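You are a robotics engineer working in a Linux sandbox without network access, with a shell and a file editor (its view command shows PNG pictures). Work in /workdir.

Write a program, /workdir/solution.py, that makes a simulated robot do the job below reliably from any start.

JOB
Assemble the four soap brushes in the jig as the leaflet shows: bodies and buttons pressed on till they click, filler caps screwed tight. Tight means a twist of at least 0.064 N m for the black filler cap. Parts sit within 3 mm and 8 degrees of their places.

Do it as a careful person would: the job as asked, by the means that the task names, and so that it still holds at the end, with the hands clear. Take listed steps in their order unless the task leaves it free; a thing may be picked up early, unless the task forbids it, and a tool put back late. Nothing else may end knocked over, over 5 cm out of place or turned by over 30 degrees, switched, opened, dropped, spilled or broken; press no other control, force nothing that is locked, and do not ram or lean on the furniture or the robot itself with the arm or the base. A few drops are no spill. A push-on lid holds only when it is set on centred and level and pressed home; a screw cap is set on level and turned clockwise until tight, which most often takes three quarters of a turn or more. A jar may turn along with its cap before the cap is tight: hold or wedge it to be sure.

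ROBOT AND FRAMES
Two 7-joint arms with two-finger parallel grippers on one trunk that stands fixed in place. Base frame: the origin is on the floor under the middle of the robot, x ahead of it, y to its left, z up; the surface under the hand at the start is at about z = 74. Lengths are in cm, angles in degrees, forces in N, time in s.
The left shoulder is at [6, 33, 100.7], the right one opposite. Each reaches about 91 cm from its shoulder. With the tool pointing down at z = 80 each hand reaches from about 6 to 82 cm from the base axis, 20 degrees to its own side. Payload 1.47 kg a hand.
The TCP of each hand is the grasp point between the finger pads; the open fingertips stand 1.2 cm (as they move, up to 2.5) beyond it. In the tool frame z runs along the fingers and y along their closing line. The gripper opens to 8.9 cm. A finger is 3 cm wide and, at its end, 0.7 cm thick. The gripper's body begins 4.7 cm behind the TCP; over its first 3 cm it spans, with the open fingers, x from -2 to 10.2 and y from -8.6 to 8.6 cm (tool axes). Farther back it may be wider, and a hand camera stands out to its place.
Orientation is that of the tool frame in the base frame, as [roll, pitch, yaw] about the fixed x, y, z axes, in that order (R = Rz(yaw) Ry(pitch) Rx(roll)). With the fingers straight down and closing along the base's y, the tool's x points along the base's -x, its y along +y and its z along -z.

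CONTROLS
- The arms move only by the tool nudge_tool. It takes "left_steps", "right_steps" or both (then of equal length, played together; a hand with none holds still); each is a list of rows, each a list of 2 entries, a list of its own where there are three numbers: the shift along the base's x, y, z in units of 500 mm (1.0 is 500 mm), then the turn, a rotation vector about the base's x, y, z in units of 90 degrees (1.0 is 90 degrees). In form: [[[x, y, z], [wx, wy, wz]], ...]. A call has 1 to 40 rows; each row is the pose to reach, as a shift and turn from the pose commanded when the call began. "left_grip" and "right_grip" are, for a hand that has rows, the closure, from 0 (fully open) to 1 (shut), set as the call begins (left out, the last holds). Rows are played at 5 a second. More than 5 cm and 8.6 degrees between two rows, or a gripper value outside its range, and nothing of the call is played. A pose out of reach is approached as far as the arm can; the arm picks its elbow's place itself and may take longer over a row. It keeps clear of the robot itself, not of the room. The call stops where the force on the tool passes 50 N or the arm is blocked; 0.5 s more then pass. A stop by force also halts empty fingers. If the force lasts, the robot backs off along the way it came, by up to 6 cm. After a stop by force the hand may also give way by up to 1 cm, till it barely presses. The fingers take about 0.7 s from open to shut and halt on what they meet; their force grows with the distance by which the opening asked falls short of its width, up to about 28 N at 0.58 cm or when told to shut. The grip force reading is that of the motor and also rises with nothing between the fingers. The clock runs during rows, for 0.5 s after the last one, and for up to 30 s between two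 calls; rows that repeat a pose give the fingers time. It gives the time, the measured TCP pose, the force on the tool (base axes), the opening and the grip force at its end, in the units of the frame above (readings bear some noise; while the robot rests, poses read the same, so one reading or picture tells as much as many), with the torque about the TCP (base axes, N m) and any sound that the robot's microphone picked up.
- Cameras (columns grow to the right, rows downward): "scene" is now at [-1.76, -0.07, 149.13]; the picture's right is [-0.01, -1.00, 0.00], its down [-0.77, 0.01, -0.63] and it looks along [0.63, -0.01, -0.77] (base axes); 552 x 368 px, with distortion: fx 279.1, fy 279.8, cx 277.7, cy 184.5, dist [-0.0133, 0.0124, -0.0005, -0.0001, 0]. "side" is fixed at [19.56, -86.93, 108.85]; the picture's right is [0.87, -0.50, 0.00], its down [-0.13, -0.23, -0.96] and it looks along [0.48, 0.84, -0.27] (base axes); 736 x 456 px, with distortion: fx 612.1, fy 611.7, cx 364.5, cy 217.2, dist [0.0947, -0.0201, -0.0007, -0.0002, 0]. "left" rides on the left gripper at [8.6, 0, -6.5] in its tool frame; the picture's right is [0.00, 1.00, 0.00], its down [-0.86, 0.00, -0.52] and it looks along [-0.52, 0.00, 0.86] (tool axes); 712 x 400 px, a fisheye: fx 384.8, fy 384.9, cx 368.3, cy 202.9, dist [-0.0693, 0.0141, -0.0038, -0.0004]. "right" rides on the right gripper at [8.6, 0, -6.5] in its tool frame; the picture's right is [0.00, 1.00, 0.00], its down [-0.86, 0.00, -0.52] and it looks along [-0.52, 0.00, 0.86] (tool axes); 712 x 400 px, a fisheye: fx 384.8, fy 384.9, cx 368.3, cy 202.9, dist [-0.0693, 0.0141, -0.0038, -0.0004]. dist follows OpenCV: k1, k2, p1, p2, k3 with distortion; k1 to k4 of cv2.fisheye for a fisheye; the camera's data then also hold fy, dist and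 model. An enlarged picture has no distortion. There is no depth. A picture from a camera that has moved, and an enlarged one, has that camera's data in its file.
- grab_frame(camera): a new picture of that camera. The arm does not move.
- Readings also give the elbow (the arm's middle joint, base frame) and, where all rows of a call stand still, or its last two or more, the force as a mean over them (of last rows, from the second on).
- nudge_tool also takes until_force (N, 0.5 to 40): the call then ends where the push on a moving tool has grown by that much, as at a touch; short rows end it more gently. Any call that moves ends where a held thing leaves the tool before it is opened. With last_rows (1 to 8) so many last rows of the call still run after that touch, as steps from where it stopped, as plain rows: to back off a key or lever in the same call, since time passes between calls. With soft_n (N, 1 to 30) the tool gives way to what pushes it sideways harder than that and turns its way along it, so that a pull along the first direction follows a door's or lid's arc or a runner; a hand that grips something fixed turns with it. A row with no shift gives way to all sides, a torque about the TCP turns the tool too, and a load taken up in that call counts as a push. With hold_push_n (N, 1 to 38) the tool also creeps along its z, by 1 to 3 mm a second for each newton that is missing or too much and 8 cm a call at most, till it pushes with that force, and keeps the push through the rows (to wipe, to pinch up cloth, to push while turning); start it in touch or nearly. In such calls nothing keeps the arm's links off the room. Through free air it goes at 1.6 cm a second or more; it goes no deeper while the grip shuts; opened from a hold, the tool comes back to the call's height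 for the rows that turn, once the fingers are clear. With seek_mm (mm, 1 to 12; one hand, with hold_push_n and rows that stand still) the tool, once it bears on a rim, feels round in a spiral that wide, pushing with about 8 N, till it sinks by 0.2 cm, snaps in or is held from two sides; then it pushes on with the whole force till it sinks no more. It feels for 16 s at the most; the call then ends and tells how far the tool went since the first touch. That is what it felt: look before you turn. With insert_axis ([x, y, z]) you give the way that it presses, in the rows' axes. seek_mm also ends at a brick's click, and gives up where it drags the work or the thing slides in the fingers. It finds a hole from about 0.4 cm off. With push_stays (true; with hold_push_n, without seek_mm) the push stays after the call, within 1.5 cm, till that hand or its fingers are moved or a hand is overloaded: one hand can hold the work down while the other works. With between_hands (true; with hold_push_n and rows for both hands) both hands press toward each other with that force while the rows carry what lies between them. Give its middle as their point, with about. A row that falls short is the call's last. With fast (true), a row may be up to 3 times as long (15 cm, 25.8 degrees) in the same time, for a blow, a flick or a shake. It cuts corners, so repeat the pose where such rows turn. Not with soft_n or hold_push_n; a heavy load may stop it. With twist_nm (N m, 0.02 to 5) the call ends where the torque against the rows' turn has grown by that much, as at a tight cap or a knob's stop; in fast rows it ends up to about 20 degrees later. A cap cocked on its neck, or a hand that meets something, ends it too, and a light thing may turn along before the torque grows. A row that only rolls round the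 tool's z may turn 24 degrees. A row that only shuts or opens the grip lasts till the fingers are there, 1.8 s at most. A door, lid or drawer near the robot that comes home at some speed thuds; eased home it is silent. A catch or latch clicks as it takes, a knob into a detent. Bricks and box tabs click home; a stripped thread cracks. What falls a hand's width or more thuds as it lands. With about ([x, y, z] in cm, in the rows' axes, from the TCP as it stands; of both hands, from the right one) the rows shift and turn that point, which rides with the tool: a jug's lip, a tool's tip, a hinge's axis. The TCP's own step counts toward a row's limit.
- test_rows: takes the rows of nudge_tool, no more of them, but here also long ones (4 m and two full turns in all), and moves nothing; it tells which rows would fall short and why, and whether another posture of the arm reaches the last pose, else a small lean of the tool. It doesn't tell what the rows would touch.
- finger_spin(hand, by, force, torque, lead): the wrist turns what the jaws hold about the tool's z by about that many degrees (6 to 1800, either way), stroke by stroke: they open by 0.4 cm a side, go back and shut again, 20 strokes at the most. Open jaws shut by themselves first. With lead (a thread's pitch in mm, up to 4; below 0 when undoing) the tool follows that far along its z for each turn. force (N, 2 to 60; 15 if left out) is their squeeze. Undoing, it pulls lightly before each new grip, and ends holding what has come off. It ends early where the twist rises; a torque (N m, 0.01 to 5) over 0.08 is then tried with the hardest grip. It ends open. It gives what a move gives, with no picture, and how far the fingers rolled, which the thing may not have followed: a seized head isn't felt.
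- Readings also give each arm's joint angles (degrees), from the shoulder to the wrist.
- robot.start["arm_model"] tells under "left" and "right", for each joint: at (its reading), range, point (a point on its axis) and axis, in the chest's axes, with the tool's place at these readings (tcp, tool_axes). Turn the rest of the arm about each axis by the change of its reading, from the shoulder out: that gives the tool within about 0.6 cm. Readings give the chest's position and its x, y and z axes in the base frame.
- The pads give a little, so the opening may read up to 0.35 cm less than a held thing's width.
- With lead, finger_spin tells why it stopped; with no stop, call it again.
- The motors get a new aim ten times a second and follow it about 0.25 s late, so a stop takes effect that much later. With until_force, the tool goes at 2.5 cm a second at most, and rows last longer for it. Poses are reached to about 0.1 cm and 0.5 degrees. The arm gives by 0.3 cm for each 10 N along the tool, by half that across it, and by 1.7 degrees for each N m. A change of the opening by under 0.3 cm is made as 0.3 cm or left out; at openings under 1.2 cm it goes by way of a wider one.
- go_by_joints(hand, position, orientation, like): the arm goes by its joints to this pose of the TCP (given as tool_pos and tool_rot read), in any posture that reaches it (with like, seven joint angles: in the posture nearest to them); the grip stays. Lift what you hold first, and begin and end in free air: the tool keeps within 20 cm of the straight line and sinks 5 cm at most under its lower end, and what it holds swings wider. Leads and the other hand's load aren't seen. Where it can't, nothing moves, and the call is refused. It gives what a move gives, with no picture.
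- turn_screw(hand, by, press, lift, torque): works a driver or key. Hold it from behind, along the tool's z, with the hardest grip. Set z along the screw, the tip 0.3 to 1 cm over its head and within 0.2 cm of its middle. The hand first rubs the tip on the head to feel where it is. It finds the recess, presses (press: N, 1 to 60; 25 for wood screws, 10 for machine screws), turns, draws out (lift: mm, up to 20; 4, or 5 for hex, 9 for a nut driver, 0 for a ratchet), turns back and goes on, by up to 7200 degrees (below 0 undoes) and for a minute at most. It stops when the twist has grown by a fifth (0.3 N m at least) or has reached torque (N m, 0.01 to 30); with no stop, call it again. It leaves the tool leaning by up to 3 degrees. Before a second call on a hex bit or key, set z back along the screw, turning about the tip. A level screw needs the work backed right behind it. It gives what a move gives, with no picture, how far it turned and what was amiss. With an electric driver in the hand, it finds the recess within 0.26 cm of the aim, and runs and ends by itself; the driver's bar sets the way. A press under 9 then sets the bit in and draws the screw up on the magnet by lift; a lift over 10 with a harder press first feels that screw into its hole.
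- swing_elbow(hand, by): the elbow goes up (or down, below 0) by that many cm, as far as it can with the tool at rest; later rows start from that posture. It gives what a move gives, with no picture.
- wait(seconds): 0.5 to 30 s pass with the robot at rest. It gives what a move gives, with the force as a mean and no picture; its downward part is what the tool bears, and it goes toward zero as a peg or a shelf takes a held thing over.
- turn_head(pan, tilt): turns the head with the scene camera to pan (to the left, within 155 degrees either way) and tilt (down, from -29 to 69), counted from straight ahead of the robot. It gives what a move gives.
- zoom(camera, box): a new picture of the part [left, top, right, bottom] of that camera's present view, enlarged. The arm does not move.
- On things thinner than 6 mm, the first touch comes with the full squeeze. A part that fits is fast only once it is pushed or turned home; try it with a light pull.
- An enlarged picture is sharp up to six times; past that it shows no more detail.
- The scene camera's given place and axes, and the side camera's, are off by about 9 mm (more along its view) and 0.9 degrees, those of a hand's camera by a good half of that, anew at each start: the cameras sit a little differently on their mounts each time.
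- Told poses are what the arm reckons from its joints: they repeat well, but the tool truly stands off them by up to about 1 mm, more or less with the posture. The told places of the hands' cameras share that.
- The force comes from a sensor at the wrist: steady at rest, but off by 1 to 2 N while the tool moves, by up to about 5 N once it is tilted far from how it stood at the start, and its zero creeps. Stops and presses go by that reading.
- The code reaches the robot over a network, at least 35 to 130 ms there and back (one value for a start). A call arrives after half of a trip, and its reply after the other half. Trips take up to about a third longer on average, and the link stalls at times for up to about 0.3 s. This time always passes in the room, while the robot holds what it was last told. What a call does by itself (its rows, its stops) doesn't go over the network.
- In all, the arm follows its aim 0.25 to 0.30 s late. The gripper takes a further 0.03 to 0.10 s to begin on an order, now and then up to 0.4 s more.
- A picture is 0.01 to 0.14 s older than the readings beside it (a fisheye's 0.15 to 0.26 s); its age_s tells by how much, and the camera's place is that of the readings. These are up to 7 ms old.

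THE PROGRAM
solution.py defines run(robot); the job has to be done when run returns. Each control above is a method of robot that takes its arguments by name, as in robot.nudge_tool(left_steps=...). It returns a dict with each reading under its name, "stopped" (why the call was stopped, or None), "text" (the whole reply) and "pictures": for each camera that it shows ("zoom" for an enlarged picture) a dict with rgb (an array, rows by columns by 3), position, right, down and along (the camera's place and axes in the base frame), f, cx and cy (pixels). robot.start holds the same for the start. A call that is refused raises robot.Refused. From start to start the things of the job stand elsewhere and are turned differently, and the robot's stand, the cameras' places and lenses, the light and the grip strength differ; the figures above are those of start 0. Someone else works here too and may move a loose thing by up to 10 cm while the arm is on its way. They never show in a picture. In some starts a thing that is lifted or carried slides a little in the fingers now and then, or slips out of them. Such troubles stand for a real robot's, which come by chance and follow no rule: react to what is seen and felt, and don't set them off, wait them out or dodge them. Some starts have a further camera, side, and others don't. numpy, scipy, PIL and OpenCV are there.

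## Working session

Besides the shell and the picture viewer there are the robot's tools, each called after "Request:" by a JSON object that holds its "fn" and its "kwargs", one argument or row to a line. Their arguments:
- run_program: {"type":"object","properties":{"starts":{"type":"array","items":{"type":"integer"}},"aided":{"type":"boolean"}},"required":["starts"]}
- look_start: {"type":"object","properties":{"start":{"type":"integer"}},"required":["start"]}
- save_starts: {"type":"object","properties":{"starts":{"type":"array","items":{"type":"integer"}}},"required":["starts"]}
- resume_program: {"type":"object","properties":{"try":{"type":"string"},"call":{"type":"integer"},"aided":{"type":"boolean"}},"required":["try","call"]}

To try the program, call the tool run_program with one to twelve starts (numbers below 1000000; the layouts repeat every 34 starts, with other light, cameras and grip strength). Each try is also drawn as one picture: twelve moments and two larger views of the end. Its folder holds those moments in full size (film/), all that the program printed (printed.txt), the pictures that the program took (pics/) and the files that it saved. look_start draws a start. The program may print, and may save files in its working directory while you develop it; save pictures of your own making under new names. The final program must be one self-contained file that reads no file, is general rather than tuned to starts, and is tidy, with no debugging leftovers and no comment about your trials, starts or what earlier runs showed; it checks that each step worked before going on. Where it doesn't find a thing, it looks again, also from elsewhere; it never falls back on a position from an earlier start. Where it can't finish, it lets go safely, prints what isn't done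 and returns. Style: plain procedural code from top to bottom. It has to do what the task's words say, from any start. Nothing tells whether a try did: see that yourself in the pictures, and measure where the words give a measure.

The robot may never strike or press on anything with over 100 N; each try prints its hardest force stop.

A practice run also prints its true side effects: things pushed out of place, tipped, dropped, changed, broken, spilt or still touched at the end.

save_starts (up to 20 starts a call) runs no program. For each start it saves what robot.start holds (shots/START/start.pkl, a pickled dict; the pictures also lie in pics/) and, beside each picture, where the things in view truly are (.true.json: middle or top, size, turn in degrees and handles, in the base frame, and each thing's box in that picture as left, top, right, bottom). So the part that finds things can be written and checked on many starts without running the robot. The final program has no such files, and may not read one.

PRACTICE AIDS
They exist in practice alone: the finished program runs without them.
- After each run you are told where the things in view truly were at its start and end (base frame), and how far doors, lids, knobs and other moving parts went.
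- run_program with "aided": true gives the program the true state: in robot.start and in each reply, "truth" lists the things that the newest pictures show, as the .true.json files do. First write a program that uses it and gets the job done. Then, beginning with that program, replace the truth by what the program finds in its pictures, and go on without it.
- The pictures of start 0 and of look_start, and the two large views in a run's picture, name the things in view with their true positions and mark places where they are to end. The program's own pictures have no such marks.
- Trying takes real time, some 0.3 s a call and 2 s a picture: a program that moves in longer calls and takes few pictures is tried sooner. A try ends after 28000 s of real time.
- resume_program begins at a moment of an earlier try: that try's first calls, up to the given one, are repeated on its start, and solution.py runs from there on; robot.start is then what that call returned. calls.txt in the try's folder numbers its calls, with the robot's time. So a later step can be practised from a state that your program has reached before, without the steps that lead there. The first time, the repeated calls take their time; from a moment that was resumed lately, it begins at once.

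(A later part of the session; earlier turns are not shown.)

```bash
cd /workdir && cat src/30_space.py src/35_shapes.py
```

```text
# ---------------------------------------------------------------- room to move

def box_corners(xs, ys, zs):
    return np.array([[x, y, z] for x in xs for y in ys for z in zs], float)


def disc_corners(radius, zs, x=0.0, y=0.0):
    angles = np.radians(np.arange(0, 360, 30))
    return np.array([[x + radius * np.cos(a), y + radius * np.sin(a), z] for a in angles for z in zs])


MAT_Z, FLOOR_Z = MAT_HEIGHT - PLATE_HEIGHT, -PLATE_HEIGHT
MAT = box_corners((-6.2, 17.2), (-42, 42), (FLOOR_Z, MAT_Z))
PLATE = box_corners((-4.4, 15.4), (-13.7, 13.7), (MAT_Z, 0))
FENCES = [box_corners((-5.1, 16.1), (-5, 5), (MAT_Z, -0.3)), box_corners((0.5, 10.5), (-14.4, 14.4), (MAT_Z, -0.3))]
POCKETS = [box_corners((-2.78, 2.78), (y - 1.98, y + 1.98), (0, 1.05)) for y in STATION_Y]
CRADLES = [box_corners((10.3, 12.1), (y - 2.1, y + 2.1), (0, 3.25)) for y in STATION_Y]
HOLDERS = [disc_corners(0.95, (MAT_Z, MAT_Z + 0.45), 6.5, -19.4 - 5.8 * index) for index in range(4)]
BINS = [box_corners((20.5, 46), (26, 60), (FLOOR_Z, 8.5)), box_corners((-10, 18), (46, 66), (FLOOR_Z, 4.5))]
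LEAFLET = [box_corners((25 + 0.42 * rise, 46), (-29, 27), (FLOOR_Z, FLOOR_Z + rise + 1.5))
           for rise in np.arange(0, 28, 1.5)]
BLOCKS = {
    "pad": [box_corners((-2.3, 2.3), (-1.5, 1.5), (0, 2.2)), disc_corners(0.6, (2.2, 2.6))],
    "body": [box_corners((-2.7, 3), (-1.72, 1.72), (0, 2)), box_corners((3, 13.35), (-1.5, 1.5), (0, 2)),
             disc_corners(0.7, (2, 2.8), NECK_X)],
    "plunger": [disc_corners(0.6, (0, 2.4))],
    "button": [disc_corners(1.1, (0, 1.3))],
    "cap": [disc_corners(1.1, (0, 1.4))],
}
MIDDLE = {"pad": np.array([0, 0, 1.85]), "body": np.array([5.3, 0, 1.0]), "plunger": np.array([0, 0, 1.2]),
          "button": np.array([0, 0, 0.65]), "cap": np.array([0, 0, 0.7])}
PARKED = {hand: pose_of([34, 1.45 * SHOULDER[hand][1], 103], tool_rotation(0, 10)) for hand in HANDS}
READY = {hand: pose_of([60, 0.75 * SHOULDER[hand][1], 94], tool_rotation(0)) for hand in HANDS}
EASY_LIMITS, LOADED_LIMITS = (110, 85, 125, 165), (140, 140, 140, 168)
MAP_CELL, MAP_CORNER, MAP_SIZE = 0.1, np.array([-45.0, -75.0]), (920, 1500)


def map_cells(points):
    bench = state["bench"]
    flat = (points[..., :2] - bench[:2, 3]) @ bench[:2, :2]
    return np.clip(np.rint((flat - MAP_CORNER) / MAP_CELL), 0, np.array(MAP_SIZE) - 1).astype(np.int32)


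def height_map(blocks):
    """Heights above the floor of the table with convex blocks standing on it."""
    heights = np.full(MAP_SIZE, state["bench"][2, 3] + FLOOR_Z, np.float32)
    for block in sorted(blocks, key=lambda corners: corners[:, 2].max()):
        hull = cv2.convexHull(np.ascontiguousarray(map_cells(block)[:, ::-1]))
        cv2.fillConvexPoly(heights, hull, float(block[:, 2].max()))
    return heights


def height_at(heights, points):
    cells = map_cells(points)
    return heights[cells[..., 0], cells[..., 1]]


def middle_of(part):
    return carried(part["pose"], MIDDLE[part["kind"]])


def blocks_of(part):
    return [carried(part["pose"], block) for block in BLOCKS[part["kind"]]]


def obstacles(*ignored):
    """Height maps of all but the ignored parts, widened by a narrow, a middling and a wide margin."""
    blocks = [carried(state["bench"], block)
              for block in [MAT, PLATE] + FENCES + POCKETS + CRADLES + HOLDERS + BINS + LEAFLET]
    for part in state["parts"]:
        if not any(part is other for other in ignored):
            blocks += blocks_of(part)
    heights = height_map(blocks)
    return [cv2.dilate(heights, cv2.getStructuringElement(cv2.MORPH_ELLIPSE, (size, size))) for size in (3, 9, 17)]


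def finger_points(narrow, wide):
    """The outside of both fingers as they move between two openings, in the tool's frame."""
    tip, points = fingertip(narrow), []
    for side in (-1, 1):
        for y in np.linspace(narrow / 2, wide / 2 + 0.72, 3):
            points += [[x, side * y, tip] for x in np.linspace(-1.5, 1.5, 7)]
            points += [[x, side * y, tip - back] for x in (-1.5, 1.5) for back in (0.6, 1.2, 2, 3)]
        points += [[x, side * (wide / 2 + 1.45), tip - back] for x in (-1.3, -0.45, 0.45, 1.3) for back in (0.95, 2.4)]
    return np.array(points)


def hand_points(wide):
    """The outside of the knuckles, the gripper's body, the camera and the wrist, in the tool's frame."""
    points = [[x, y, z] for z, out in ((-1.2, 2.7), (-3, 4.2)) for x in (-1.9, 1.9)
              for y in np.linspace(-wide / 2 - out, wide / 2 + out, 7)]
    points += [[x, y, z] for z in (-4.7, -7.7) for x in (-2, 2) for y in np.linspace(-1, 1, 9) * (4.6 + wide / 2)]
    points += [[x, y, z] for z in (-4.7, -8) for x in (6, 10.2) for y in (-3, -1, 1, 3)]
    points += [[-5.9, y, z] for y in (-1.8, 1.8) for z in (-8, -12)]
    return np.vstack([points, disc_corners(3.9, (-9, -12)), disc_corners(5.5, (-15,)), disc_corners(6.5, (-20,))])


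def clearance(poses, points, heights):
    """How far the lowest of the points stays above the map at each pose."""
    placed = carried(poses, points)
    return np.min(placed[..., 2] - height_at(heights, placed), axis=-1)


def stretch(hand, poses):
    """Distance from the shoulder to the wrist, which is 64.9 when the arm is straight."""
    to_shoulder = SHOULDER[hand] - carried(poses, [0, 0, -24.7])
    along = np.sum(to_shoulder * poses[..., :3, 2], axis=-1)
    return np.hypot(along, np.sqrt(np.sum(to_shoulder ** 2, axis=-1) - along ** 2) - 7.6)


def strain(hand, poses):
    """How awkward poses are for an arm; infinite where it should not go."""
    length = stretch(hand, poses)
    outward = poses[..., :3, 3] - SHOULDER[hand]
    wind = np.abs(wrap(heading(poses[..., :3, 0] + poses[..., :3, 2] * poses[..., 2:3, 0]) - heading(outward)))
    lean = angle_between(poses[..., :3, 2], -UP)
    across = heading(outward) * (1 if hand == "right" else -1)
    cost = (3 * ramp(length, 61, 64.3) ** 2 + ramp(length, 36, 26) + 3 * ramp(length, 26, 15) + (wind / 110) ** 2
            + (lean / 40) ** 2 + 2 * ramp(wind, 125, 155) + 3 * ramp(across, 40, 70))
    allowed = (length < 64.3) & (length > 15.5) & (wind < np.interp(lean, [25, 45], [155, 60])) & (lean < 57)
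    return np.where(allowed, cost, np.inf)


def pass_over(hand, goal, width=None, load=None, settle=0):
    """Goes to a pose, over whatever lies between. The load is the part in the hand."""
    start, opening = state["aim"][hand], max(float(reading(hand, "width")), width or 0)
    points = [finger_points(0, opening), hand_points(opening)]
    if load:
        points += [carried(load["grasp"], block) for block in BLOCKS[load["kind"]]]
    way = np.array(between(hand, start, goal, step=0.7))
    way = np.array([step for pair in zip([start, *way], way) for step in between(hand, *pair, step=0.35)])
    heights = obstacles(load)[2]
    if np.linalg.norm(goal[:2, 3] - start[:2, 3]) > 5:
        heights = np.maximum(heights, state["bench"][2, 3] + MAT_Z + 2.2)
    lack = 1.2 - clearance(way, np.vstack(points), heights)
    height = np.max(np.where(lack > 0, way[:, 2, 3] + lack, 0))
    corners = [shifted(pose, UP * (height - pose[2, 3])) for pose in (start, goal) if height > pose[2, 3] + 0.2]
    return move(hand, *corners, goal, width=width, settle=settle)


def park(load=None):
    """Takes the busy hand to its side of the table, out of the other's way and of the head's view."""
    hand, state["busy"] = state["busy"], None
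    if hand:
        pass_over(hand, (PARKED if wound_up(hand, EASY_LIMITS) else READY)[hand], load=load)
        swing_to(hand, PARKED[hand])


def travel(hand, goal, width=None, load=None, settle=1):
    """Gives a hand its turn and takes it to a pose; once more from its parking place if the arm winds itself up."""
    for last in (False, True):
        if state["busy"] != hand:
            park()
            swing_to(hand, READY[hand])
            state["busy"] = hand
        stopped = pass_over(hand, goal, width, load, settle)
        if last or not wound_up(hand, LOADED_LIMITS if load else EASY_LIMITS):
            return stopped
        log("WOUND UP", hand, bool(load), goal[:3, 3], reading(hand, "joint angles"))
        park(load)


def eye_pose(point, yaw, tilt, distance, above):
    """The tool pose that has a point so many degrees above the middle of the hand's picture."""
    rotation = tool_rotation(yaw, tilt)
    sight = rotation @ CAMERA_MOUNT[:3, :3] @ turn("x", above)[:, 2]
    return pose_of(point - sight * distance - rotation @ CAMERA_MOUNT[:3, 3], rotation)


def viewpoint(hand, point, distance, earlier=()):
    """A clear pose to look at a point from, at an angle to the earlier views."""
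    bearing = heading(point - SHOULDER[hand])
    poses = np.array([eye_pose(point, bearing + yaw, tilt, distance, above) for yaw in range(-75, 76, 15)
                      for tilt in range(0, 46, 9) for above in (-8, 0, 8, 15)])
    sights = unit(carried(poses, CAMERA_MOUNT[:3, 3]) - point)
    points = np.vstack([finger_points(FULL_OPENING, FULL_OPENING), hand_points(FULL_OPENING)])
    heights = np.maximum(obstacles()[2], state["bench"][2, 3] + MAT_Z + 2)
    cost = strain(hand, poses) + ((angle_between(sights, UP) - 27) / 12) ** 2
    cost += np.where(clearance(poses, points, heights) < 1.5, np.inf, 0) + 3 * ramp(stretch(hand, poses), 60, 63)
    lines = point + sights[:, None] * np.arange(3.0, 12.0, 0.5)[:, None]
    cost += 5 * np.any(lines[..., 2] < height_at(heights, lines), axis=1)
    for view in earlier:
        cost += 6 * ramp(angle_between(sights, unit(view["pose"][:3, 3] - point)), 36, 0)
    return poses[np.argmin(cost)] if np.isfinite(cost.min()) else None


def looking_hand(point, distance):
    """The nearer of the hands that can look at a point; the busy one is favoured."""
    return min(HANDS, key=lambda hand: (viewpoint(hand, point, distance) is None,
                                        np.linalg.norm(point - SHOULDER[hand]) - 4 * (hand == state["busy"])))


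def look(hand, point, radius, distance, earlier=()):
    """An enlarged picture of a place from a new viewpoint, or None if there is no such viewpoint."""
    pose = viewpoint(hand, point, distance, earlier)
    if pose is None:
        return None
    travel(hand, pose, width=FULL_OPENING, settle=2)
    return take(hand, around(point, radius))


# ---------------------------------------------------------------- the parts' edges
# Edges are a table with one row for each bit of edge: its point, its direction, the normals of the
# two faces that meet there, its weight if both faces are seen, and its weight if only one is.

def circle(radius, x=0.0):
    angles = np.radians(np.arange(0, 360, 10))
    return np.column_stack([x + radius * np.cos(angles), radius * np.sin(angles), 0 * angles])


def mirrored(half):
    """A closed outline from the corners of its half on the +y side, listed from +x to -x."""
    return np.array([[x, y, 0] for x, y in half] + [[x, -y, 0] for x, y in half[::-1]], float)


def rim(outline, inset, z, slopes, crease=1.0, silhouette=1.0):
    """A level edge round an outline. The slopes are the elevations of its faces' normals."""
    rows = []
    for start, end in zip(outline, np.roll(outline, -1, 0)):
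        length, along = np.linalg.norm(end - start), unit(end - start)
        outward, count = np.cross(along, UP), int(length / 0.25) + 1
        faces = [np.cos(slope) * outward + np.sin(slope) * UP for slope in np.radians(slopes)]
        for share in (np.arange(count) + 0.5) / count:
            point = start + (end - start) * share - inset * outward + z * UP
            rows.append([*point, *along, *faces[0], *faces[1], crease * length / count, silhouette * length / count])
    return np.array(rows)


def flank(outline, low, high):
    """The upright edges at an outline's corners; they count where they are part of the silhouette."""
    outward = np.cross(unit(np.roll(outline, -1, 0) - outline), UP)
    count = int((high - low) / 0.15) + 1
    return np.array([[*(corner + (low + (high - low) * share) * UP), *UP, *before, *after, 0, (high - low) / count]
                     for corner, before, after in zip(outline, np.roll(outward, 1, 0), outward)
                     for share in (np.arange(count) + 0.5) / count])


def drum(outline, low, high, bevels, crease):
    """An upright prism with a bevel at its lower and at its upper edge."""
    foot, top = bevels
    return np.vstack([rim(outline, foot, low, (-90, -45), crease), rim(outline, 0, low + foot, (-45, 0), 0),
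                      flank(outline, low + foot, high - top),
                      rim(outline, 0, high - top, (0, 45), crease), rim(outline, top, high, (45, 90), crease)])


PAD_OUTLINE = mirrored([(2.29, 1.38), (2.17, 1.5), (-2.17, 1.5), (-2.29, 1.38)])
BODY_OUTLINE = mirrored([(13.4, 0.45), (13.1, 1.15), (12.2, 1.5), (9.0, 1.5), (6.0, 1.3), (3.6, 1.35), (1.85, 1.7),
                         (-1.7, 1.7), (-2.45, 1.2), (-2.7, 0.3)])
WINDOW_OUTLINE = mirrored([(9.25, 0.45), (8.9, 0.8), (4.85, 0.8), (4.5, 0.45)])
EDGES = {
    "pad": np.vstack([drum(PAD_OUTLINE, 1.53, 2.18, (0.1, 0.1), 0.02), rim(circle(0.43), 0, 2.6, (90, 90), 0.5)]),
    "body": np.vstack([drum(BODY_OUTLINE, 0, 1.98, (0.1, 0.06), 0.05), rim(WINDOW_OUTLINE, 0, 2.0, (90, 90), 0.3),
                       rim(circle(0.68), 0, 2.0, (90, 90), 1.0), rim(circle(0.41, NECK_X), 0, 2.8, (90, 90), 3.0)]),
    "plunger": np.vstack([drum(circle(0.6), 0, 2.4, (0.12, 0.08), 0.4)]
                         + [rim(circle(0.6), 0, z, (0, 0), 0.3) for z in (0.6, 0.75)]),
    "button": np.vstack([drum(circle(1.1), 0, 1.28, (0.04, 0.04), 0.1), rim(circle(0.65), 0, 0, (-90, -90), 1.5)]),
    "cap": np.vstack([drum(circle(1.08), 0, 1.39, (0.02, 0.03), 0.2), rim(circle(0.71), 0, 0, (-90, -90), 1.5)]),
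}


def model_of(kind, colour, xs=(-9, 99), above=-1.0):
    """What the fit needs to know of a part, or of the piece of it within xs and above a height."""
    edges = EDGES[kind]
    edges = edges[(edges[:, 0] > xs[0]) & (edges[:, 0] < xs[1]) & (edges[:, 2] > above)]
    low, high = edges[:, :3].min(0), edges[:, :3].max(0)
    return {"edges": edges, "colour": colour, "middle": (low + high) / 2, "size": np.linalg.norm(high - low)}


# ---------------------------------------------------------------- fitting edges to pictures

def magnification(view, points):
    """Pixels for each cm at the points."""
    return view["focal"][0] / ((points - view["pose"][:3, 3]) @ view["pose"][:3, 2])


def visible_edges(view, edges, pose):
    """The points, pixels, normals in the picture and weights of the bits of edge that face a camera."""
    sight = carried(inverse(pose), view["pose"][:3, 3]) - edges[:, :3]
    facing = sum(np.sum(edges[:, start:start + 3] * sight, axis=1) > 0 for start in (6, 9))
    weights = np.choose(facing, [0, edges[:, 13], edges[:, 12]])
    edges, weights = edges[weights > 0], weights[weights > 0]
    points = carried(pose, edges[:, :3])
    pixels = project(view, points)
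    along = project(view, points + 0.01 * edges[:, 3:6] @ pose[:3, :3].T) - pixels
    weights = weights * np.linalg.norm(along, axis=1) / (0.01 * magnification(view, points))
    return points, pixels, unit(along[:, ::-1] * [1, -1]), weights


def features(view, point, colour):
    """The picture as smooth channels in which a change of colour counts more than one of brightness."""
    if view.get("features for") != colour:
        logs = np.log(blur(view["image"], max(0.012 * magnification(view, point), 0.8)) + 20)
        level, weight = logs.mean(-1, keepdims=True), 0.45 if colour in HUES else 0.85
        view.update({"features for": colour, "features": 2.9 * (logs - level) + weight * level})
    return view["features"]


def edge_field(view, point, colour, cell):
    """A small picture of how clearly edges run at each angle, and its scale."""
    scale = 1 / (cell * magnification(view, point))
    fine = cv2.resize(features(view, point, colour), None, fx=2 * scale, fy=2 * scale, interpolation=cv2.INTER_AREA)
    down, right = np.gradient(fine, axis=(0, 1))
    double = np.stack([np.sum(right ** 2 - down ** 2, -1), np.sum(2 * right * down, -1)], -1)
    field = double / (np.linalg.norm(double, axis=-1, keepdims=True) + 0.045 ** 2)
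    mask = colour_mask(cv2.resize(view["image"], field.shape[1::-1], interpolation=cv2.INTER_AREA), colour)
    field *= cv2.dilate(np.float32(mask), np.ones((7, 7)))[..., None]
    return cv2.resize(blur(field, 1.6), None, fx=0.5, fy=0.5, interpolation=cv2.INTER_AREA), scale


def search_poses(views, model, rotations, middles, count, handicap=0.0):
    """The few poses, among these rotations and places of the model's middle, that best explain the pictures."""
    centre, cell = middles.mean((0, 1)), np.interp(model["size"], [4, 16], [0.07, 0.13])
    fields = [edge_field(view, centre, model["colour"], cell) for view in views]
    places = [(project(view, middles) + 0.5) * scale - 0.5 for view, (_, scale) in zip(views, fields)]
    found = []
    for rotation in rotations:
        score, pose = -handicap, pose_of(centre - rotation @ model["middle"], rotation)
        for view, (field, scale), place in zip(views, fields, places):
            _, pixels, normals, weights = visible_edges(view, model["edges"], pose)
            offsets = np.int32(np.rint((pixels - project(view, centre)) * scale)).clip(-150, 150)
            reach = int(np.abs(offsets).max(initial=1))
            template = np.zeros((2 * reach + 1, 2 * reach + 1, 2), np.float32)
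            double = np.column_stack([normals[:, 0] ** 2 - normals[:, 1] ** 2, 2 * normals[:, 0] * normals[:, 1]])
            np.add.at(template, (offsets[:, 1] + reach, offsets[:, 0] + reach), double * weights[:, None])
            padded = cv2.copyMakeBorder(field, reach, reach, reach, reach, cv2.BORDER_CONSTANT)
            match = cv2.matchTemplate(padded, template, cv2.TM_CCORR)
            score = score + sample(match, place, cv2.BORDER_CONSTANT) - 0.15 * weights.sum()
        found.append((score.max(), shifted(pose, middles.reshape(-1, 3)[score.argmax()] - centre)))
    return [pose for _, pose in sorted(found, key=lambda entry: -entry[0])[:count]]


def edge_gaps(view, model, pose, reach):
    """For each visible bit of edge: how far off the nearest clear edge in the picture is, and how clear."""
    channels = features(view, carried(pose, model["middle"]), model["colour"])
    points, pixels, normals, weights = visible_edges(view, model["edges"], pose)
    offsets, zoom = np.linspace(-reach, reach, 41), magnification(view, points)[:, None, None]
    line = pixels[:, None] + normals[:, None] * offsets[:, None] * zoom
    steps = [0.02 * zoom * direction[:, None] for direction in (normals, normals[:, ::-1] * [1, -1])]
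    across, along = (np.linalg.norm(sample(channels, line + step) - sample(channels, line - step), axis=-1)
                     for step in steps)
    summit = (across >= np.roll(across, 1, 1)) & (across >= np.roll(across, -1, 1)) & (np.abs(offsets) < reach)
    clear = np.maximum(across - along, 0) * summit * in_picture(view, pixels)[:, None]
    nearest = np.argmax(np.sqrt(clear) * np.exp(-(offsets / reach) ** 2), axis=1)
    clear = clear[np.arange(len(points)), nearest]
    return points, normals / zoom[:, 0], weights, offsets[nearest], clear ** 2 / (clear ** 2 + 0.06 ** 2)


def refine_pose(views, model, pose, expected=None, spread=(3, 3, 3, 60, 60, 60), axes=np.eye(3)):
    """Moves a pose onto the edges in the pictures. Returns it with the matched and the whole length of edge.

    The spread tells by how much, along and about the axes, it is likely to differ from the expected pose.
    """
    expected, middle = pose if expected is None else expected, model["middle"]
    stiffness = 0.03 / np.array(spread)[:, None] * np.kron(np.eye(2), axes.T)
    for reach in (0.25, 0.25, 0.18, 0.18, 0.12, 0.12, 0.08, 0.06, 0.06, 0.06):
        centre, rows, gaps, trust, whole = carried(pose, middle), [], [], [], 0.0
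        for view in views:
            points, normals, weights, offsets, clear = edge_gaps(view, model, pose, reach)
            slopes = np.column_stack([np.sum((project(view, points + 0.01 * axis) - project(view, points)) * normals, 1)
                                      for axis in np.eye(3)]) / 0.01
            rows.append(np.hstack([slopes, np.radians(np.cross(points - centre, slopes))]))
            gaps.append(offsets)
            trust.append(weights * clear)
            whole += weights.sum()
        rows, gaps, trust = np.vstack(rows), np.concatenate(gaps), np.concatenate(trust)
        back = np.concatenate([carried(expected, middle) - centre, rotation_vector(expected[:3, :3] @ pose[:3, :3].T)])
        change = np.zeros(6)
        for _ in range(4):
            root = np.sqrt(trust / (1 + ((gaps - rows @ change) / (0.3 * reach)) ** 2))
            change = np.linalg.lstsq(np.vstack([rows * root[:, None], stiffness]),
                                     np.concatenate([gaps * root, stiffness @ back]), rcond=None)[0]
        rotation = turn(change[3:], 1) @ pose[:3, :3]
        pose = pose_of(centre + change[:3] - rotation @ middle, rotation)
    return pose, np.sum(trust * np.exp(-(gaps / 0.05) ** 2)), whole


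def lattice(centre, spans, step, axes=np.eye(3)):
    """Points round a centre, as an array with one row for each column of them."""
    ticks = [np.arange(-round(span / step), round(span / step) + 1) * step for span in spans]
    return centre + np.stack(np.meshgrid(*ticks), -1).reshape(-1, len(ticks[2]), 3) @ axes.T


def fit_near(view, model, expected, spans, spread, axes=np.eye(3), pitches=(0,)):
    """The pose near an expected one that a picture shows, and the share of the edges that match."""
    seen = in_picture(view, project(view, carried(expected, model["edges"][:, :3])))
    model = dict(model, edges=model["edges"][seen | ~seen.any()])
    rotations = [turn(axes[:, 1], pitch) @ expected[:3, :3] for pitch in pitches]
    middles = lattice(carried(expected, model["middle"]), spans, 0.07, axes)
    starts = [expected] + search_poses([view], model, rotations, middles, 2)
    pose, matched, whole = max((refine_pose([view], model, start, expected, spread, axes) for start in starts),
                               key=lambda fit: fit[1])
    return pose, matched / whole


def leanings(tilts, step):
    """Rotations that lean the z axis by these angles, in directions about a step apart."""
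    return [turn("z", yaw) @ turn("y", tilt) @ turn("z", -yaw) for tilt in tilts
            for yaw in np.linspace(0, 360, max(1, round(360 * np.sin(np.radians(tilt)) / step)), endpoint=False)]


def likely_rotations(kind, toppled):
    """The ways in which a part may stand; for pads and bodies either the upright or the toppled ways."""
    if kind == "body":
        leans = [turn("x", roll) for roll in (30, -30, 90, -90, 180)] if toppled else leanings([0], 1) + [
            turn("y", pitch) for pitch in (-9, 9)]
        return [turn("z", yaw) @ lean for yaw in range(0, 360, 3) for lean in leans]
    if kind == "pad":
        leans = leanings((55, 90, 165) if toppled else (0, 17, 34), 22)
        return [lean @ turn("z", spin) for lean in leans for spin in range(0, 180, 15 if toppled else 9)]
    return leanings(range(0, 181, 15), 15)


def likeness(views, model, pose):
    """How much the inside of a part's outline shows the part's colour."""
    inside = carried(pose, (model["edges"][::7, :3] + model["middle"]) / 2)
    return np.mean([colour_mask(sample(view["image"], project(view, inside)[None]), model["colour"]) for view in views])


def taken(part, middles):
    """Whether other parts of the same colour are known to be at these places."""
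    others = [middle_of(other) for other in state["parts"]
              if other["measured"] and other["colour"] == part["colour"] and other is not part]
    return np.any(np.linalg.norm(middles[..., None, :] - np.reshape(others, (-1, 3)), axis=-1) < 0.9, axis=-1)


def judge_fit(views, part, model, pose):
    """The merit of a pose and the share of its edges that match. Each view may be a little off.

    The ends of a lying part are hard to tell apart, so it counts which way it was known to point.
    """
    fits = [refine_pose([view], model, pose, spread=(0.05, 0.05, 0.05, 0.3, 0.3, 0.3)) for view in views]
    matched, whole = sum(fit[1] for fit in fits), sum(fit[2] for fit in fits)
    sunk = ramp(-clearance(pose, np.vstack(BLOCKS[part["kind"]]), state["lowest ground"]), 0.35, 1.0)
    unlike = ramp(likeness(views, model, pose), 0.5, 0.2) if part["kind"] in ROUND else 0.0
    share = matched / whole - 0.4 * (sunk + unlike) - taken(part, carried(pose, MIDDLE[part["kind"]]))
    return (share - 0.45 + 0.05 * pose[:2, 2] @ part["pose"][:2, 2]) * whole, share


def fit_loose(views, part, slack):
    """The pose of a loose part within slack of its rough place, and the share of the edges that match."""
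    kind, model, fits = part["kind"], model_of(part["kind"], part["colour"]), []
    middles = lattice(middle_of(part) + 0.4 * UP, (slack, slack, 1.0 + slack / 4), 0.08 + slack / 70)
    flip = pose_of(model["middle"], turn("x", 180)) @ pose_of(-model["middle"])
    for toppled in (False,) if kind in ROUND else (False, True):
        for start in search_poses(views, model, likely_rotations(kind, toppled), middles, 5, 9.0 * taken(part, middles)):
            for pose in (start, start @ flip) if kind in ROUND else (start,):
                pose = refine_pose(views, model, pose)[0]
                fits.append((*judge_fit(views, part, model, pose), pose))
        _, share, pose = max(fits, key=lambda fit: fit[0])
        if share > 0.6:
            break
    return pose, share
```

```bash
cd /workdir && cat src/40_bench.py src/45_stock.py src/50_plan.py
```

```text
# ---------------------------------------------------------------- getting to know the bench

def find_jig():
    """The jig's rough pose as the head sees it. The head turns if the labels are not in view."""
    for pan, tilt in ((None, None), (0, 48), (25, 48), (-25, 48)):
        if pan is not None:
            command("turn_head", pan=pan, tilt=tilt)
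        take("scene")
        view = take("scene", box_corners((40, 85), (-30, 40), (TABLE_Z,)))
        clearness, jig = search_jig(view)
        if clearness > 0.07:
            balance_white("scene", [view], jig)
            return jig
    return None


def calibrate_hand(hand, jig):
    """Looks at the labels from several sides to learn how the hand's camera sits and where the jig is."""
    side = 1 if hand == "right" else -1
    target = carried(jig, [LABEL_X, -3 * side, 0])
    views, labels = [], []
    for yaw, tilt, distance, above in ((0, 35, 27, 15), (-40, 22, 22, 5), (0, 38, 19, -8),
                                       (0, 0, 17, 20), (55, 5, 20, 18), (95, 0, 25, 6)):
        pose = eye_pose(target, heading(jig[:3, 0]) + side * yaw, tilt, distance, above)
        pose = shifted(pose, unit(SHOULDER[hand] - pose[:3, 3]) * max(0, stretch(hand, pose) - 62))
        travel(hand, pose, settle=3)
        views.append(take(hand))
        if len(views) == 1:
            jig = settle_jig(views[0], jig)
            target = carried(jig, [LABEL_X, -3 * side, 0])
        labels.append(find_labels(views[-1], jig, 1.2))
    if min(sum(station in found for found in labels) for station in range(4)) < 2:
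        return False
    balance_white(hand, views, jig)
    state["mount_error"][hand], state["jig"][hand], misfit = fit_mount(views, labels, jig, False)
    state["labels"] += labels
    log("cal", hand, misfit, [len(found) for found in labels], state["jig"][hand][:3, 3], heading(state["jig"][hand][:3, 0]))
    return misfit < 1.0


def settle_jig(view, jig):
    """The jig's pose as a nearer picture has it, if that shows the labels clearly."""
    clearness, nearer = search_jig(view)
    return nearer if clearness > 0.07 else jig


def calibrate_head(rough):
    """Makes the head's camera agree with the hands about where the labels are."""
    view = take("scene", carried(rough, box_corners((-10, 10), (-16, 16), (0,))))
    labels = find_labels(view, rough, 1.5)
    state["mount_error"]["scene"] = fit_mount([view], [labels], state["bench"], True)[0]
    return len(labels) >= 2


def read_labels():
    """The colour of each station's label, or None unless there is one of each colour."""
    votes = np.array([[sum(found.get(station, (None, None))[1] == colour for found in state["labels"])
                       for colour in BRUSH_COLOURS] for station in range(4)])
    colours = [BRUSH_COLOURS[index] for index in votes.argmax(1)]
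    return colours if len(set(colours)) == 4 else None


def prepare(robot):
    """Parks the hands, finds the jig and calibrates the cameras. Returns whether all that worked."""
    cameras = HANDS + ("scene",)
    state.clear()
    state.update(robot=robot, reply=robot.start, clicked=False, busy=None, parts=[], lost=[], labels=[], jig={},
                 turned=[0.0] * len(STATION_Y), mount_error={camera: np.eye(4) for camera in cameras},
                 white={camera: np.ones(3, np.float32) for camera in cameras})
    state["aim"] = {hand: tool_pose(hand) for hand in HANDS}
    state["trust"] = {hand: 2 for hand in HANDS}
    state["offsets"] = {hand: [] for hand in HANDS}
    state["lens"] = {camera: view_of(camera, robot.start["pictures"][camera]) for camera in cameras}
    for hand in HANDS:
        move(hand, PARKED[hand])
        swing_to(hand, PARKED[hand])
    rough = find_jig()
    if rough is None:
        return False
    state["bench"] = rough
    for hand in HANDS:
        if not any(calibrate_hand(hand, state["bench"]) for _ in range(2)):
            return False
        state["bench"] = state["jig"][hand]
    park()
    state["ground"] = height_map([carried(state["bench"], block) for block in (MAT, PLATE)])
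    state["lowest ground"] = cv2.erode(state["ground"], np.ones((9, 9)))
    state["colours"] = read_labels()
    return calibrate_head(rough) and state["colours"] is not None


# ---------------------------------------------------------------- finding the loose parts

SEEN_HEIGHT = {"pad": 2.0, "body": 1.5, "plunger": 2.0, "button": 0.8, "cap": 0.75}
LOOKS = {"pad": (2.8, 18), "body": (8.8, 26), "plunger": (1.5, 17), "button": (1.5, 17), "cap": (1.5, 17)}


def new_part(kind, colour, place, yaw=0.0, score=1.0):
    """A part that is thought to stand upright with its middle over a place."""
    pose = pose_of([*place[:2], height_at(state["ground"], place)], state["bench"][:3, :3] @ turn("z", yaw))
    return {"kind": kind, "colour": colour, "pose": pose @ pose_of([-MIDDLE[kind][0], 0, 0]), "score": score,
            "measured": False, "placed": False, "failed": [], "relays": 0, "presses": 0}


def alike(part, others):
    return [other for other in others if (other["kind"], other["colour"]) == (part["kind"], part["colour"])]


def near_any(part, others):
    return any(np.linalg.norm(middle_of(part) - middle_of(other)) < 1.7 for other in alike(part, others))


def covered(view, frame, corner, cell, shape, blocks):
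    """Where the blocks hide a level grid from a camera."""
    mask, eye = np.zeros(shape, np.uint8), carried(inverse(frame), view["pose"][:3, 3])
    for block in blocks:
        rays = carried(inverse(frame), block) - eye
        flat = eye[:2] - rays[:, :2] * eye[2] / rays[:, 2:]
        cv2.fillConvexPoly(mask, cv2.convexHull(np.int32(np.rint((flat - corner) / cell))[:, ::-1].copy()), 1)
    return mask


def peaks(score, least, apart):
    """Cells where a score tops its surroundings, the best first."""
    score, found = score.copy(), []
    while score.max() > least and len(found) < 8:
        row, column = np.unravel_index(score.argmax(), score.shape)
        found.append((float(score.max()), row, column))
        cv2.circle(score, (int(column), int(row)), apart, 0, -1)
    return found


def blobs(mask, size):
    """How much of a square of this size a mask fills, not counting long lines such as the mat's edge."""
    lines = [cv2.morphologyEx(blur(mask, 1.5), cv2.MORPH_OPEN, np.ones(shape)) for shape in ((1, 55), (55, 1))]
    return cv2.blur(mask - 0.7 * np.maximum(*lines), (size, size))


def spot_parts(view, xs, ys):
    """Loose parts that a picture shows in an area of the bench, with rough poses."""
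    cell, bench = 0.1, state["bench"]
    frame = bench @ pose_of([0, 0, -0.5])
    grid = floor_grid(frame, xs, ys, 0, cell)
    image = from_above(view, grid)

    def hidden(blocks, margin):
        mask = covered(view, frame, np.array([xs[0], ys[0]]), cell, grid.shape[:2], blocks)
        return cv2.dilate(mask, np.ones((margin, margin), np.uint8)) > 0

    def sighting(kind, colour, score, row, column, yaw=0.0):
        eye, place = view["pose"][:3, 3], grid[int(row), int(column)]
        for _ in range(2):
            place = eye + (place - eye) * (height_at(state["ground"], place) + SEEN_HEIGHT[kind] - eye[2]) / (place - eye)[2]
        return new_part(kind, colour, place, yaw, score)

    done = [block for part in state["parts"] if part["placed"] for block in blocks_of(part)]
    tags = [carried(bench, box_corners((-4.3, -3.1), (y - 1.5, y + 1.5), (0,))) for y in STATION_Y]
    free = ~hidden(done + tags + [carried(bench, block) for block in BINS + LEAFLET[:1]], 9) & (image.sum(-1) > 0)
    found, coloured = [], np.zeros(free.shape, np.uint8)
    for colour in BRUSH_COLOURS:
        mask = cv2.morphologyEx(np.uint8(colour_mask(image, colour) * free > 0.5), cv2.MORPH_OPEN, np.ones((5, 5)))
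        for contour in cv2.findContours(mask, cv2.RETR_EXTERNAL, cv2.CHAIN_APPROX_SIMPLE)[0]:
            (column, row), sides, angle = cv2.minAreaRect(contour)
            area, length = cv2.contourArea(contour) * cell ** 2, max(sides) * cell
            if area > 2.5:
                kind = "body" if length > 9 else "pad"
                yaw = 90 - angle if sides[0] > sides[1] else -angle
                found.append(sighting(kind, colour, min(area / 10, 1), row, column, yaw))
                cv2.drawContours(coloured, [contour], 0, 1, -1)
    orange = colour_mask(image, "orange") * free
    found += [sighting("button", "orange", *peak) for peak in peaks(cv2.blur(orange, (17, 17)), 0.4, 19)]

    jig = hidden([carried(bench, block) for block in [PLATE] + FENCES + CRADLES], 7)
    mat = hidden([carried(bench, MAT)], 1) & free & ~jig
    plain = np.where(jig[..., None] | ~free[..., None], np.median(image[mat], axis=0) if mat.any() else 0, image)
    backdrop = cv2.medianBlur(np.uint8(np.clip(plain, 0, 255)), 71).astype(np.float32)
    free &= ~jig & ~hidden([block for part in found for block in blocks_of(part)], 7) & (coloured == 0)
    dark = ramp(image[..., 0] / (backdrop[..., 0] + 1), 0.8, 0.62) * free
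    dark *= ramp(image[..., 0] / (image[..., 2] + 6), 1.45, 1.2)
    dark *= 1 - 0.4 * hidden([carried(bench, block) for block in HOLDERS], 1)
    found += [sighting("cap", "black", *peak) for peak in peaks(blobs(dark, 19), 0.4, 19)]
    bright = ramp(image.min(-1) / (cv2.dilate(backdrop.min(-1), np.ones((41, 41))) + 1), 1.05, 1.45) * free
    found += [sighting("plunger", "white", *peak) for peak in peaks(blobs(bright, 9), 0.2, 22)]
    return found


def settled(part, pose):
    """A measured pose, made exactly level and set on the ground if it nearly is. A round part's y is level."""
    kind, lean = part["kind"], angle_between(pose[:3, 2], UP)
    if kind in ROUND:
        pose = pose_of(pose[:3, 3], turn("z", heading(pose[:3, 2])) @ turn("y", lean))
    excess = lean - 90 * round(lean / 90)
    if abs(excess) > {"body": 1.5, "pad": 4}.get(kind, 7):
        return pose
    middle, rotation = carried(pose, MIDDLE[kind]), turn(unit(np.cross(UP, pose[:3, 2])), -excess) @ pose[:3, :3]
    pose = pose_of(middle - rotation @ MIDDLE[kind], rotation)
    gap = carried(pose, np.vstack(BLOCKS[kind]))[:, 2].min() - height_at(state["ground"], middle)
    return shifted(pose, -gap * UP) if abs(gap) < 0.4 else pose


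def locate(part, slack=1.7):
    """Measures a part within slack of its rough place, from two or three sides. Returns whether it is there."""
    (radius, distance), place = LOOKS[part["kind"]], middle_of(part)
    distance += slack - 1.7
    part["measured"], hand, views = False, looking_hand(place, distance), []
    for _ in range(3):
        view = look(hand, place, radius + slack, distance, views)
        views += [view] if view else []
        if view and len(views) > 1:
            pose, share = fit_loose(views, part, slack)
            log("locate", part["kind"], part["colour"], hand, place, slack, "->", desc(pose), "share", share, versus(part, pose))
            if share <= 0.6 or DUMP_ALL: dump(part["kind"], views=views, part=part, slack=slack)  # DEV
            if share > 0.6:
                part.update(pose=settled(part, pose), measured=True)
                return slack < 2 or locate(part)
    return False


def examine(sightings):
    """Takes new sightings into the list of parts, looks closely at what is unsure and strikes off what isn't there."""
    for sighting in sorted(sightings, key=lambda part: -part["score"]):
        if not near_any(sighting, state["parts"]):
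            state["parts"].append(sighting)
    unsure = [part for part in state["parts"] if not part["measured"]]
    for part in sorted(unsure, key=lambda part: (-min(part["score"], 0.7), -middle_of(part)[1])):
        known = [other for other in alike(part, state["parts"]) if other["measured"]]
        if len(known) >= (4 if part["kind"] in ROUND else 1) or not locate(part):
            state["parts"] = [other for other in state["parts"] if other is not part]


def survey():
    """Brings the list of loose parts up to date with the head's pictures."""
    park()
    sightings = []
    for xs, ys in (((-32, 26), (-56, 4)), ((-32, 26), (-4, 46))):
        view = take("scene", carried(state["bench"], box_corners(xs, ys, (FLOOR_Z, 1))))
        sightings += spot_parts(view, xs, ys)
        dump("survey", views=[view], xs=xs, ys=ys)  # DEV
    log("survey", [(kind, sum(part["kind"] == kind for part in sightings)) for kind in KINDS])
    for part in state["parts"]:
        if not part["placed"] and not near_any(part, sightings):
            part.update(measured=False, score=2.0)
    examine(sightings)


def loose(kind, colour):
    return [part for part in state["parts"]
            if (part["kind"], part["colour"]) == (kind, colour) and part["measured"] and not part["placed"]]


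def search(kind, colour):
    """Looks for a missing part with the head, then closely where it was lost and in the jig, then everywhere."""
    survey()
    places = [middle_of(lost) for lost in alike({"kind": kind, "colour": colour}, state["lost"])[::-1]]
    for place in places + [carried(state["bench"], [x, y, 0]) for y in (-10, 0, 10) for x in (0, 11)]:
        guess = new_part(kind, colour, place)
        if not loose(kind, colour) and locate(guess, 6):
            state["parts"].append(guess)
    for y in (-28, -46, -10, 8, 26, 40):
        for x in (10, -8, -26):
            place = carried(state["bench"], [x, y, MAT_Z])
            view = None if loose(kind, colour) else look(looking_hand(place, 32), place, 15, 32)
            if view:
                examine(spot_parts(view, (x - 11, x + 11), (y - 11, y + 11)))


# ---------------------------------------------------------------- choosing how to hold a part
# A hold is a pose of the tool in a part's frame. A grip names the point that is held, the hand's
# spin about the part, the width there, and how much worse than the best grip it is.

GRIPS = {
    "pad": [((0, 0, 1.85), 0, 3.0, 0.0), ((0, 0, 1.85), 90, 4.6, 0.5)],
    "body": [((x, 0, 1.2), spin, width, cost) for x, width, cost in ((0, 3.4, 0.0), (4.8, 2.7, 1.5), (10.6, 3.0, 2.5))
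             for spin in (0, 180)],
    "plunger": [((0, 0, 1.8), 0, 1.2, 0.0), ((0, 0, 1.2), 0, 1.2, 0.7), ((0, 0, 2.1), 0, 1.2, 1.5)],
    "button": [((0, 0, 0.65), 0, 2.2, 0.0), ((0, 0, 0.4), 0, 2.2, 2.0), ((0, 0, 0.9), 0, 2.2, 2.0)],
    "cap": [((0, 0, 0.7), 0, 2.17, 0.0), ((0, 0, 0.4), 0, 2.17, 2.0), ((0, 0, 1.0), 0, 2.17, 2.0)],
}
SPINS = {kind: np.array([pose_of(rotation=turn("z", spin)) for spin in range(0, 360, step)])
         for kind, step in zip(KINDS, (180, 360, 15, 15, 15))}
SEATS = {"pad": (0, 0, 0), "body": (0, 0, 2.2), "plunger": (0, 0, 2.6), "button": (0, 0, 4.15), "cap": (NECK_X, 0, 4.2)}
FINGER_GAP = 0.9
STROKE = 96


def seat_of(hand, kind, station):
    """Where a part belongs, in one hand's reckoning."""
    return state["jig"][hand] @ pose_of(np.add(SEATS[kind], [0, STATION_Y[station], 0]))


def holds_of(kind):
    """All holds on a kind of part, with the points and widths that they grip and how insecure they are."""
    tilts = range(-20, 56, 5) if kind == "body" else range(-180, 180, 5)
    holds = []
    for point, spin, width, cost in GRIPS[kind]:
        for rotation in (tool_rotation(spin, tilt) for tilt in tilts):
            for across in (0, -0.6, 0.6, -0.9, 0.9, -1.2, 1.2):
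                for depth in (0.15, 0.3, 0.42, 0.6):
                    insecurity = cost + 0.35 * abs(across) + 2.5 * ramp(min(depth, 1.5 - abs(across)), 0.65, 0.1) ** 2
                    hold = pose_of(point - rotation @ [across, 0, fingertip(width) - depth], rotation)
                    holds.append((hold, point, width, insecurity))
    return [np.array(column, float) for column in zip(*holds)]


def pose_costs(hand, poses, widths, maps, own_map, gap=FINGER_GAP):
    """How awkward and cramped poses are; one row for each hold. The hand must also clear the part itself."""
    costs = strain(hand, poses)
    for width in set(widths):
        for index in np.array_split(np.argwhere(np.isfinite(costs) & (widths == width)[:, None]), 8):
            index = tuple(index.T)
            fingers = carried(poses[index], finger_points(width, width + gap))
            room = [np.min(fingers[..., 2] - height_at(heights, fingers), axis=-1) for heights in maps]
            blocked = (room[0] < 0.14) | (clearance(poses[index], hand_points(width + gap), own_map) < 0.3)
            costs[index] += np.where(blocked, np.inf, 1.5 * (room[1] < 0.1) + 0.5 * (room[2] < 0.1))
    return costs


def pick_options(hand, part, holds, widths):
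    """For each hold, the best pose to take a part with, its cost and the opening to come with.

    Poses like failed ones cost more. A pad that is hard to get at may be taken askew: the fingers turn it.
    """
    maps, own_map, poses, costs, gaps = obstacles(part), obstacles()[1], [], [], []
    for skew in (0, 14, -14, 28, -28) if part["kind"] == "pad" else (0,):
        gap = FINGER_GAP + abs(skew) * 0.075
        poses.append(part["pose"] @ pose_of(rotation=turn("z", skew)) @ SPINS[part["kind"]] @ holds[:, None])
        askew = np.where(widths < 4, 1 + abs(skew) / 10, np.inf)[:, None] if skew else 0
        costs.append(pose_costs(hand, poses[-1], widths, maps, own_map, gap) + askew)
        gaps += [gap] * len(SPINS[part["kind"]])
    poses, costs = np.concatenate(poses, axis=1), np.concatenate(costs, axis=1)
    for failed_hand, failed in part["failed"]:
        costs += 3 * (failed_hand == hand) * ramp(np.sum(poses[..., :3, :3] * failed[:3, :3], axis=(-1, -2)), 2.5, 3)
    best = costs.argmin(1)
    return poses[np.arange(len(holds)), best], costs.min(1), widths + np.array(gaps)[best]


def seat_options(hand, part, seat, holds, widths):
    """For each hold, the best spin of a part on its seat and its cost. A cap needs room for a stroke."""
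    kind, maps = part["kind"], obstacles(part)
    poses = shifted(seat, UP * (0.6 if kind == "plunger" else 0)) @ SPINS[kind] @ holds[:, None]
    costs = pose_costs(hand, poses, widths, maps, maps[1])
    if kind == "cap":
        costs = np.mean([np.roll(costs, step, 1) for step in range(STROKE // 15 + 1)], axis=0)
    return SPINS[kind][costs.argmin(1)], costs.min(1)


def lean_cost(kind, lean):
    """The cost of letting a part go at a lean: it should fall upright, else on its side, else on its head."""
    safe = {"pad": 22, "body": 6, "plunger": 11}.get(kind, 31)
    return np.min([np.where(np.abs(lean - rest) <= limit, cost + 4 * np.abs(lean - rest) / limit, np.inf)
                   for rest, limit, cost in ((0, safe, 0), (90, 17, 18), (180, 6, 50))], axis=0)


def resting_options(kind, holds, widths):
    """For each hold, the tool's best tilt for setting the part down, how far it then drops, and the cost."""
    tilts, drops, costs = np.arange(-35, 56, 5), [], []
    for tilt in tilts:
        poses = pose_of(rotation=tool_rotation(0, tilt)) @ inverse(holds)
        lowest = carried(poses, np.vstack(BLOCKS[kind]))[..., 2].min(1)
        tips = -fingertip(widths) * np.cos(np.radians(tilt)) - 1.5 * abs(np.sin(np.radians(tilt)))
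        drops.append(np.maximum(lowest + 0.15 - tips, 0))
        costs.append(np.where(drops[-1] > 0.45, np.inf, 8 * drops[-1] + (tilt / (25 if tilt < 0 else 40)) ** 2)
                     + lean_cost(kind, angle_between(poses[:, :3, 2], UP)))
    best = np.argmin(costs, axis=0)
    return tilts[best], np.array(drops)[best, np.arange(len(holds))], np.min(costs, axis=0)


def resting_place(hand, part, hold, width, seat_costs):
    """A free place on the table that suits this hand and the one that takes the part on. Gives pose and cost."""
    kind, bench = part["kind"], state["bench"]
    (tilt,), (drop,), (cost,) = resting_options(kind, hold[None], np.array([width]))
    corners = np.vstack(BLOCKS[kind] + [MIDDLE[kind]])
    spots = floor_grid(bench, (-25, -11), (-24, 25), FLOOR_Z + drop, 4).reshape(-1, 1, 3)
    poses = np.array([pose_of(rotation=tool_rotation(yaw, tilt)) for yaw in range(0, 360, 15)]) @ inverse(hold)
    placed = carried(poses, corners)
    poses = np.tile(poses, (len(spots), 1, 1, 1))
    poses[..., :3, 3] += spots - np.column_stack([placed[:, -1, :2], placed[..., 2].min(1)])
    maps = obstacles(part)
    costs = cost + pose_costs(hand, poses @ hold, np.full(len(spots), width), maps, maps[2])
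    crowded = cv2.dilate(maps[2], np.ones((31, 31)))
    costs += np.where(height_at(crowded, carried(poses, corners)).max(-1) > spots[..., 2] + 0.1, np.inf, 0)
    if angle_between(poses[0, 0, :3, 2], UP) > 45:
        costs += (wrap(heading(poses[..., :3, 2]) - heading(SHOULDER[hand] - spots)) / 90) ** 2
    elif kind == "body":
        costs += (wrap(heading(poses[..., :3, 0]) - heading(bench[:3, 0])) / 80) ** 2
    upright = np.array([pose_of(spot + 3 * UP, tool_rotation(0)) for spot in spots[:, 0]])
    costs += np.min([seat_costs[other] + strain(other, upright) for other in HANDS], axis=0)[:, None]
    return poses[np.unravel_index(costs.argmin(), costs.shape)] @ hold, costs.min()


def plan_for(parts, station):
    """The best way to go on with one of these parts: straight to its seat, or first to a resting place.

    A part that lies close to the seat would be in the way of the others, so it is the only choice.
    """
    kind, plans, relays, seat_costs = parts[0]["kind"], [], [], {}
    place = seat_of(HANDS[0], kind, station)[:3, 3]
    parts = sorted(parts, key=lambda part: np.linalg.norm(middle_of(part) - place))
    parts = parts[:1] if np.linalg.norm((middle_of(parts[0]) - place)[:2]) < 4 else parts
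    holds, points, widths, insecurity = holds_of(kind)
    resting = resting_options(kind, holds, widths)[2]
    for hand in HANDS:
        seating = seat_options(hand, parts[0], seat_of(hand, kind, station), holds, widths)[1]
        seat_costs[hand] = np.min(seating + insecurity)
        for part in parts:
            poses, costs, openings = pick_options(hand, part, holds, widths)
            costs += insecurity + 0.4 * (hand != state["busy"])
            for found, onward in ((plans, seating), (relays, resting)):
                best = np.argmin(costs + onward)
                if np.isfinite(costs[best] + onward[best]):
                    found.append({"cost": costs[best] + (seating[best] if found is plans else 2 + 3 * part["relays"]),
                                  "direct": found is plans, "hand": hand, "part": part, "pick": poses[best],
                                  "hold": holds[best], "point": points[best], "width": widths[best],
                                  "opening": openings[best], "seat costs": seat_costs})
    if all(plan["cost"] > 7 for plan in plans) and not on_thread(parts[0], station):
        for plan in relays:
            plan["cost"] += resting_place(plan["hand"], plan["part"], plan["hold"], plan["width"], seat_costs)[1]
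        plans += [plan for plan in relays if np.isfinite(plan["cost"])]
    return min(plans, key=lambda plan: plan["cost"], default=None)
```

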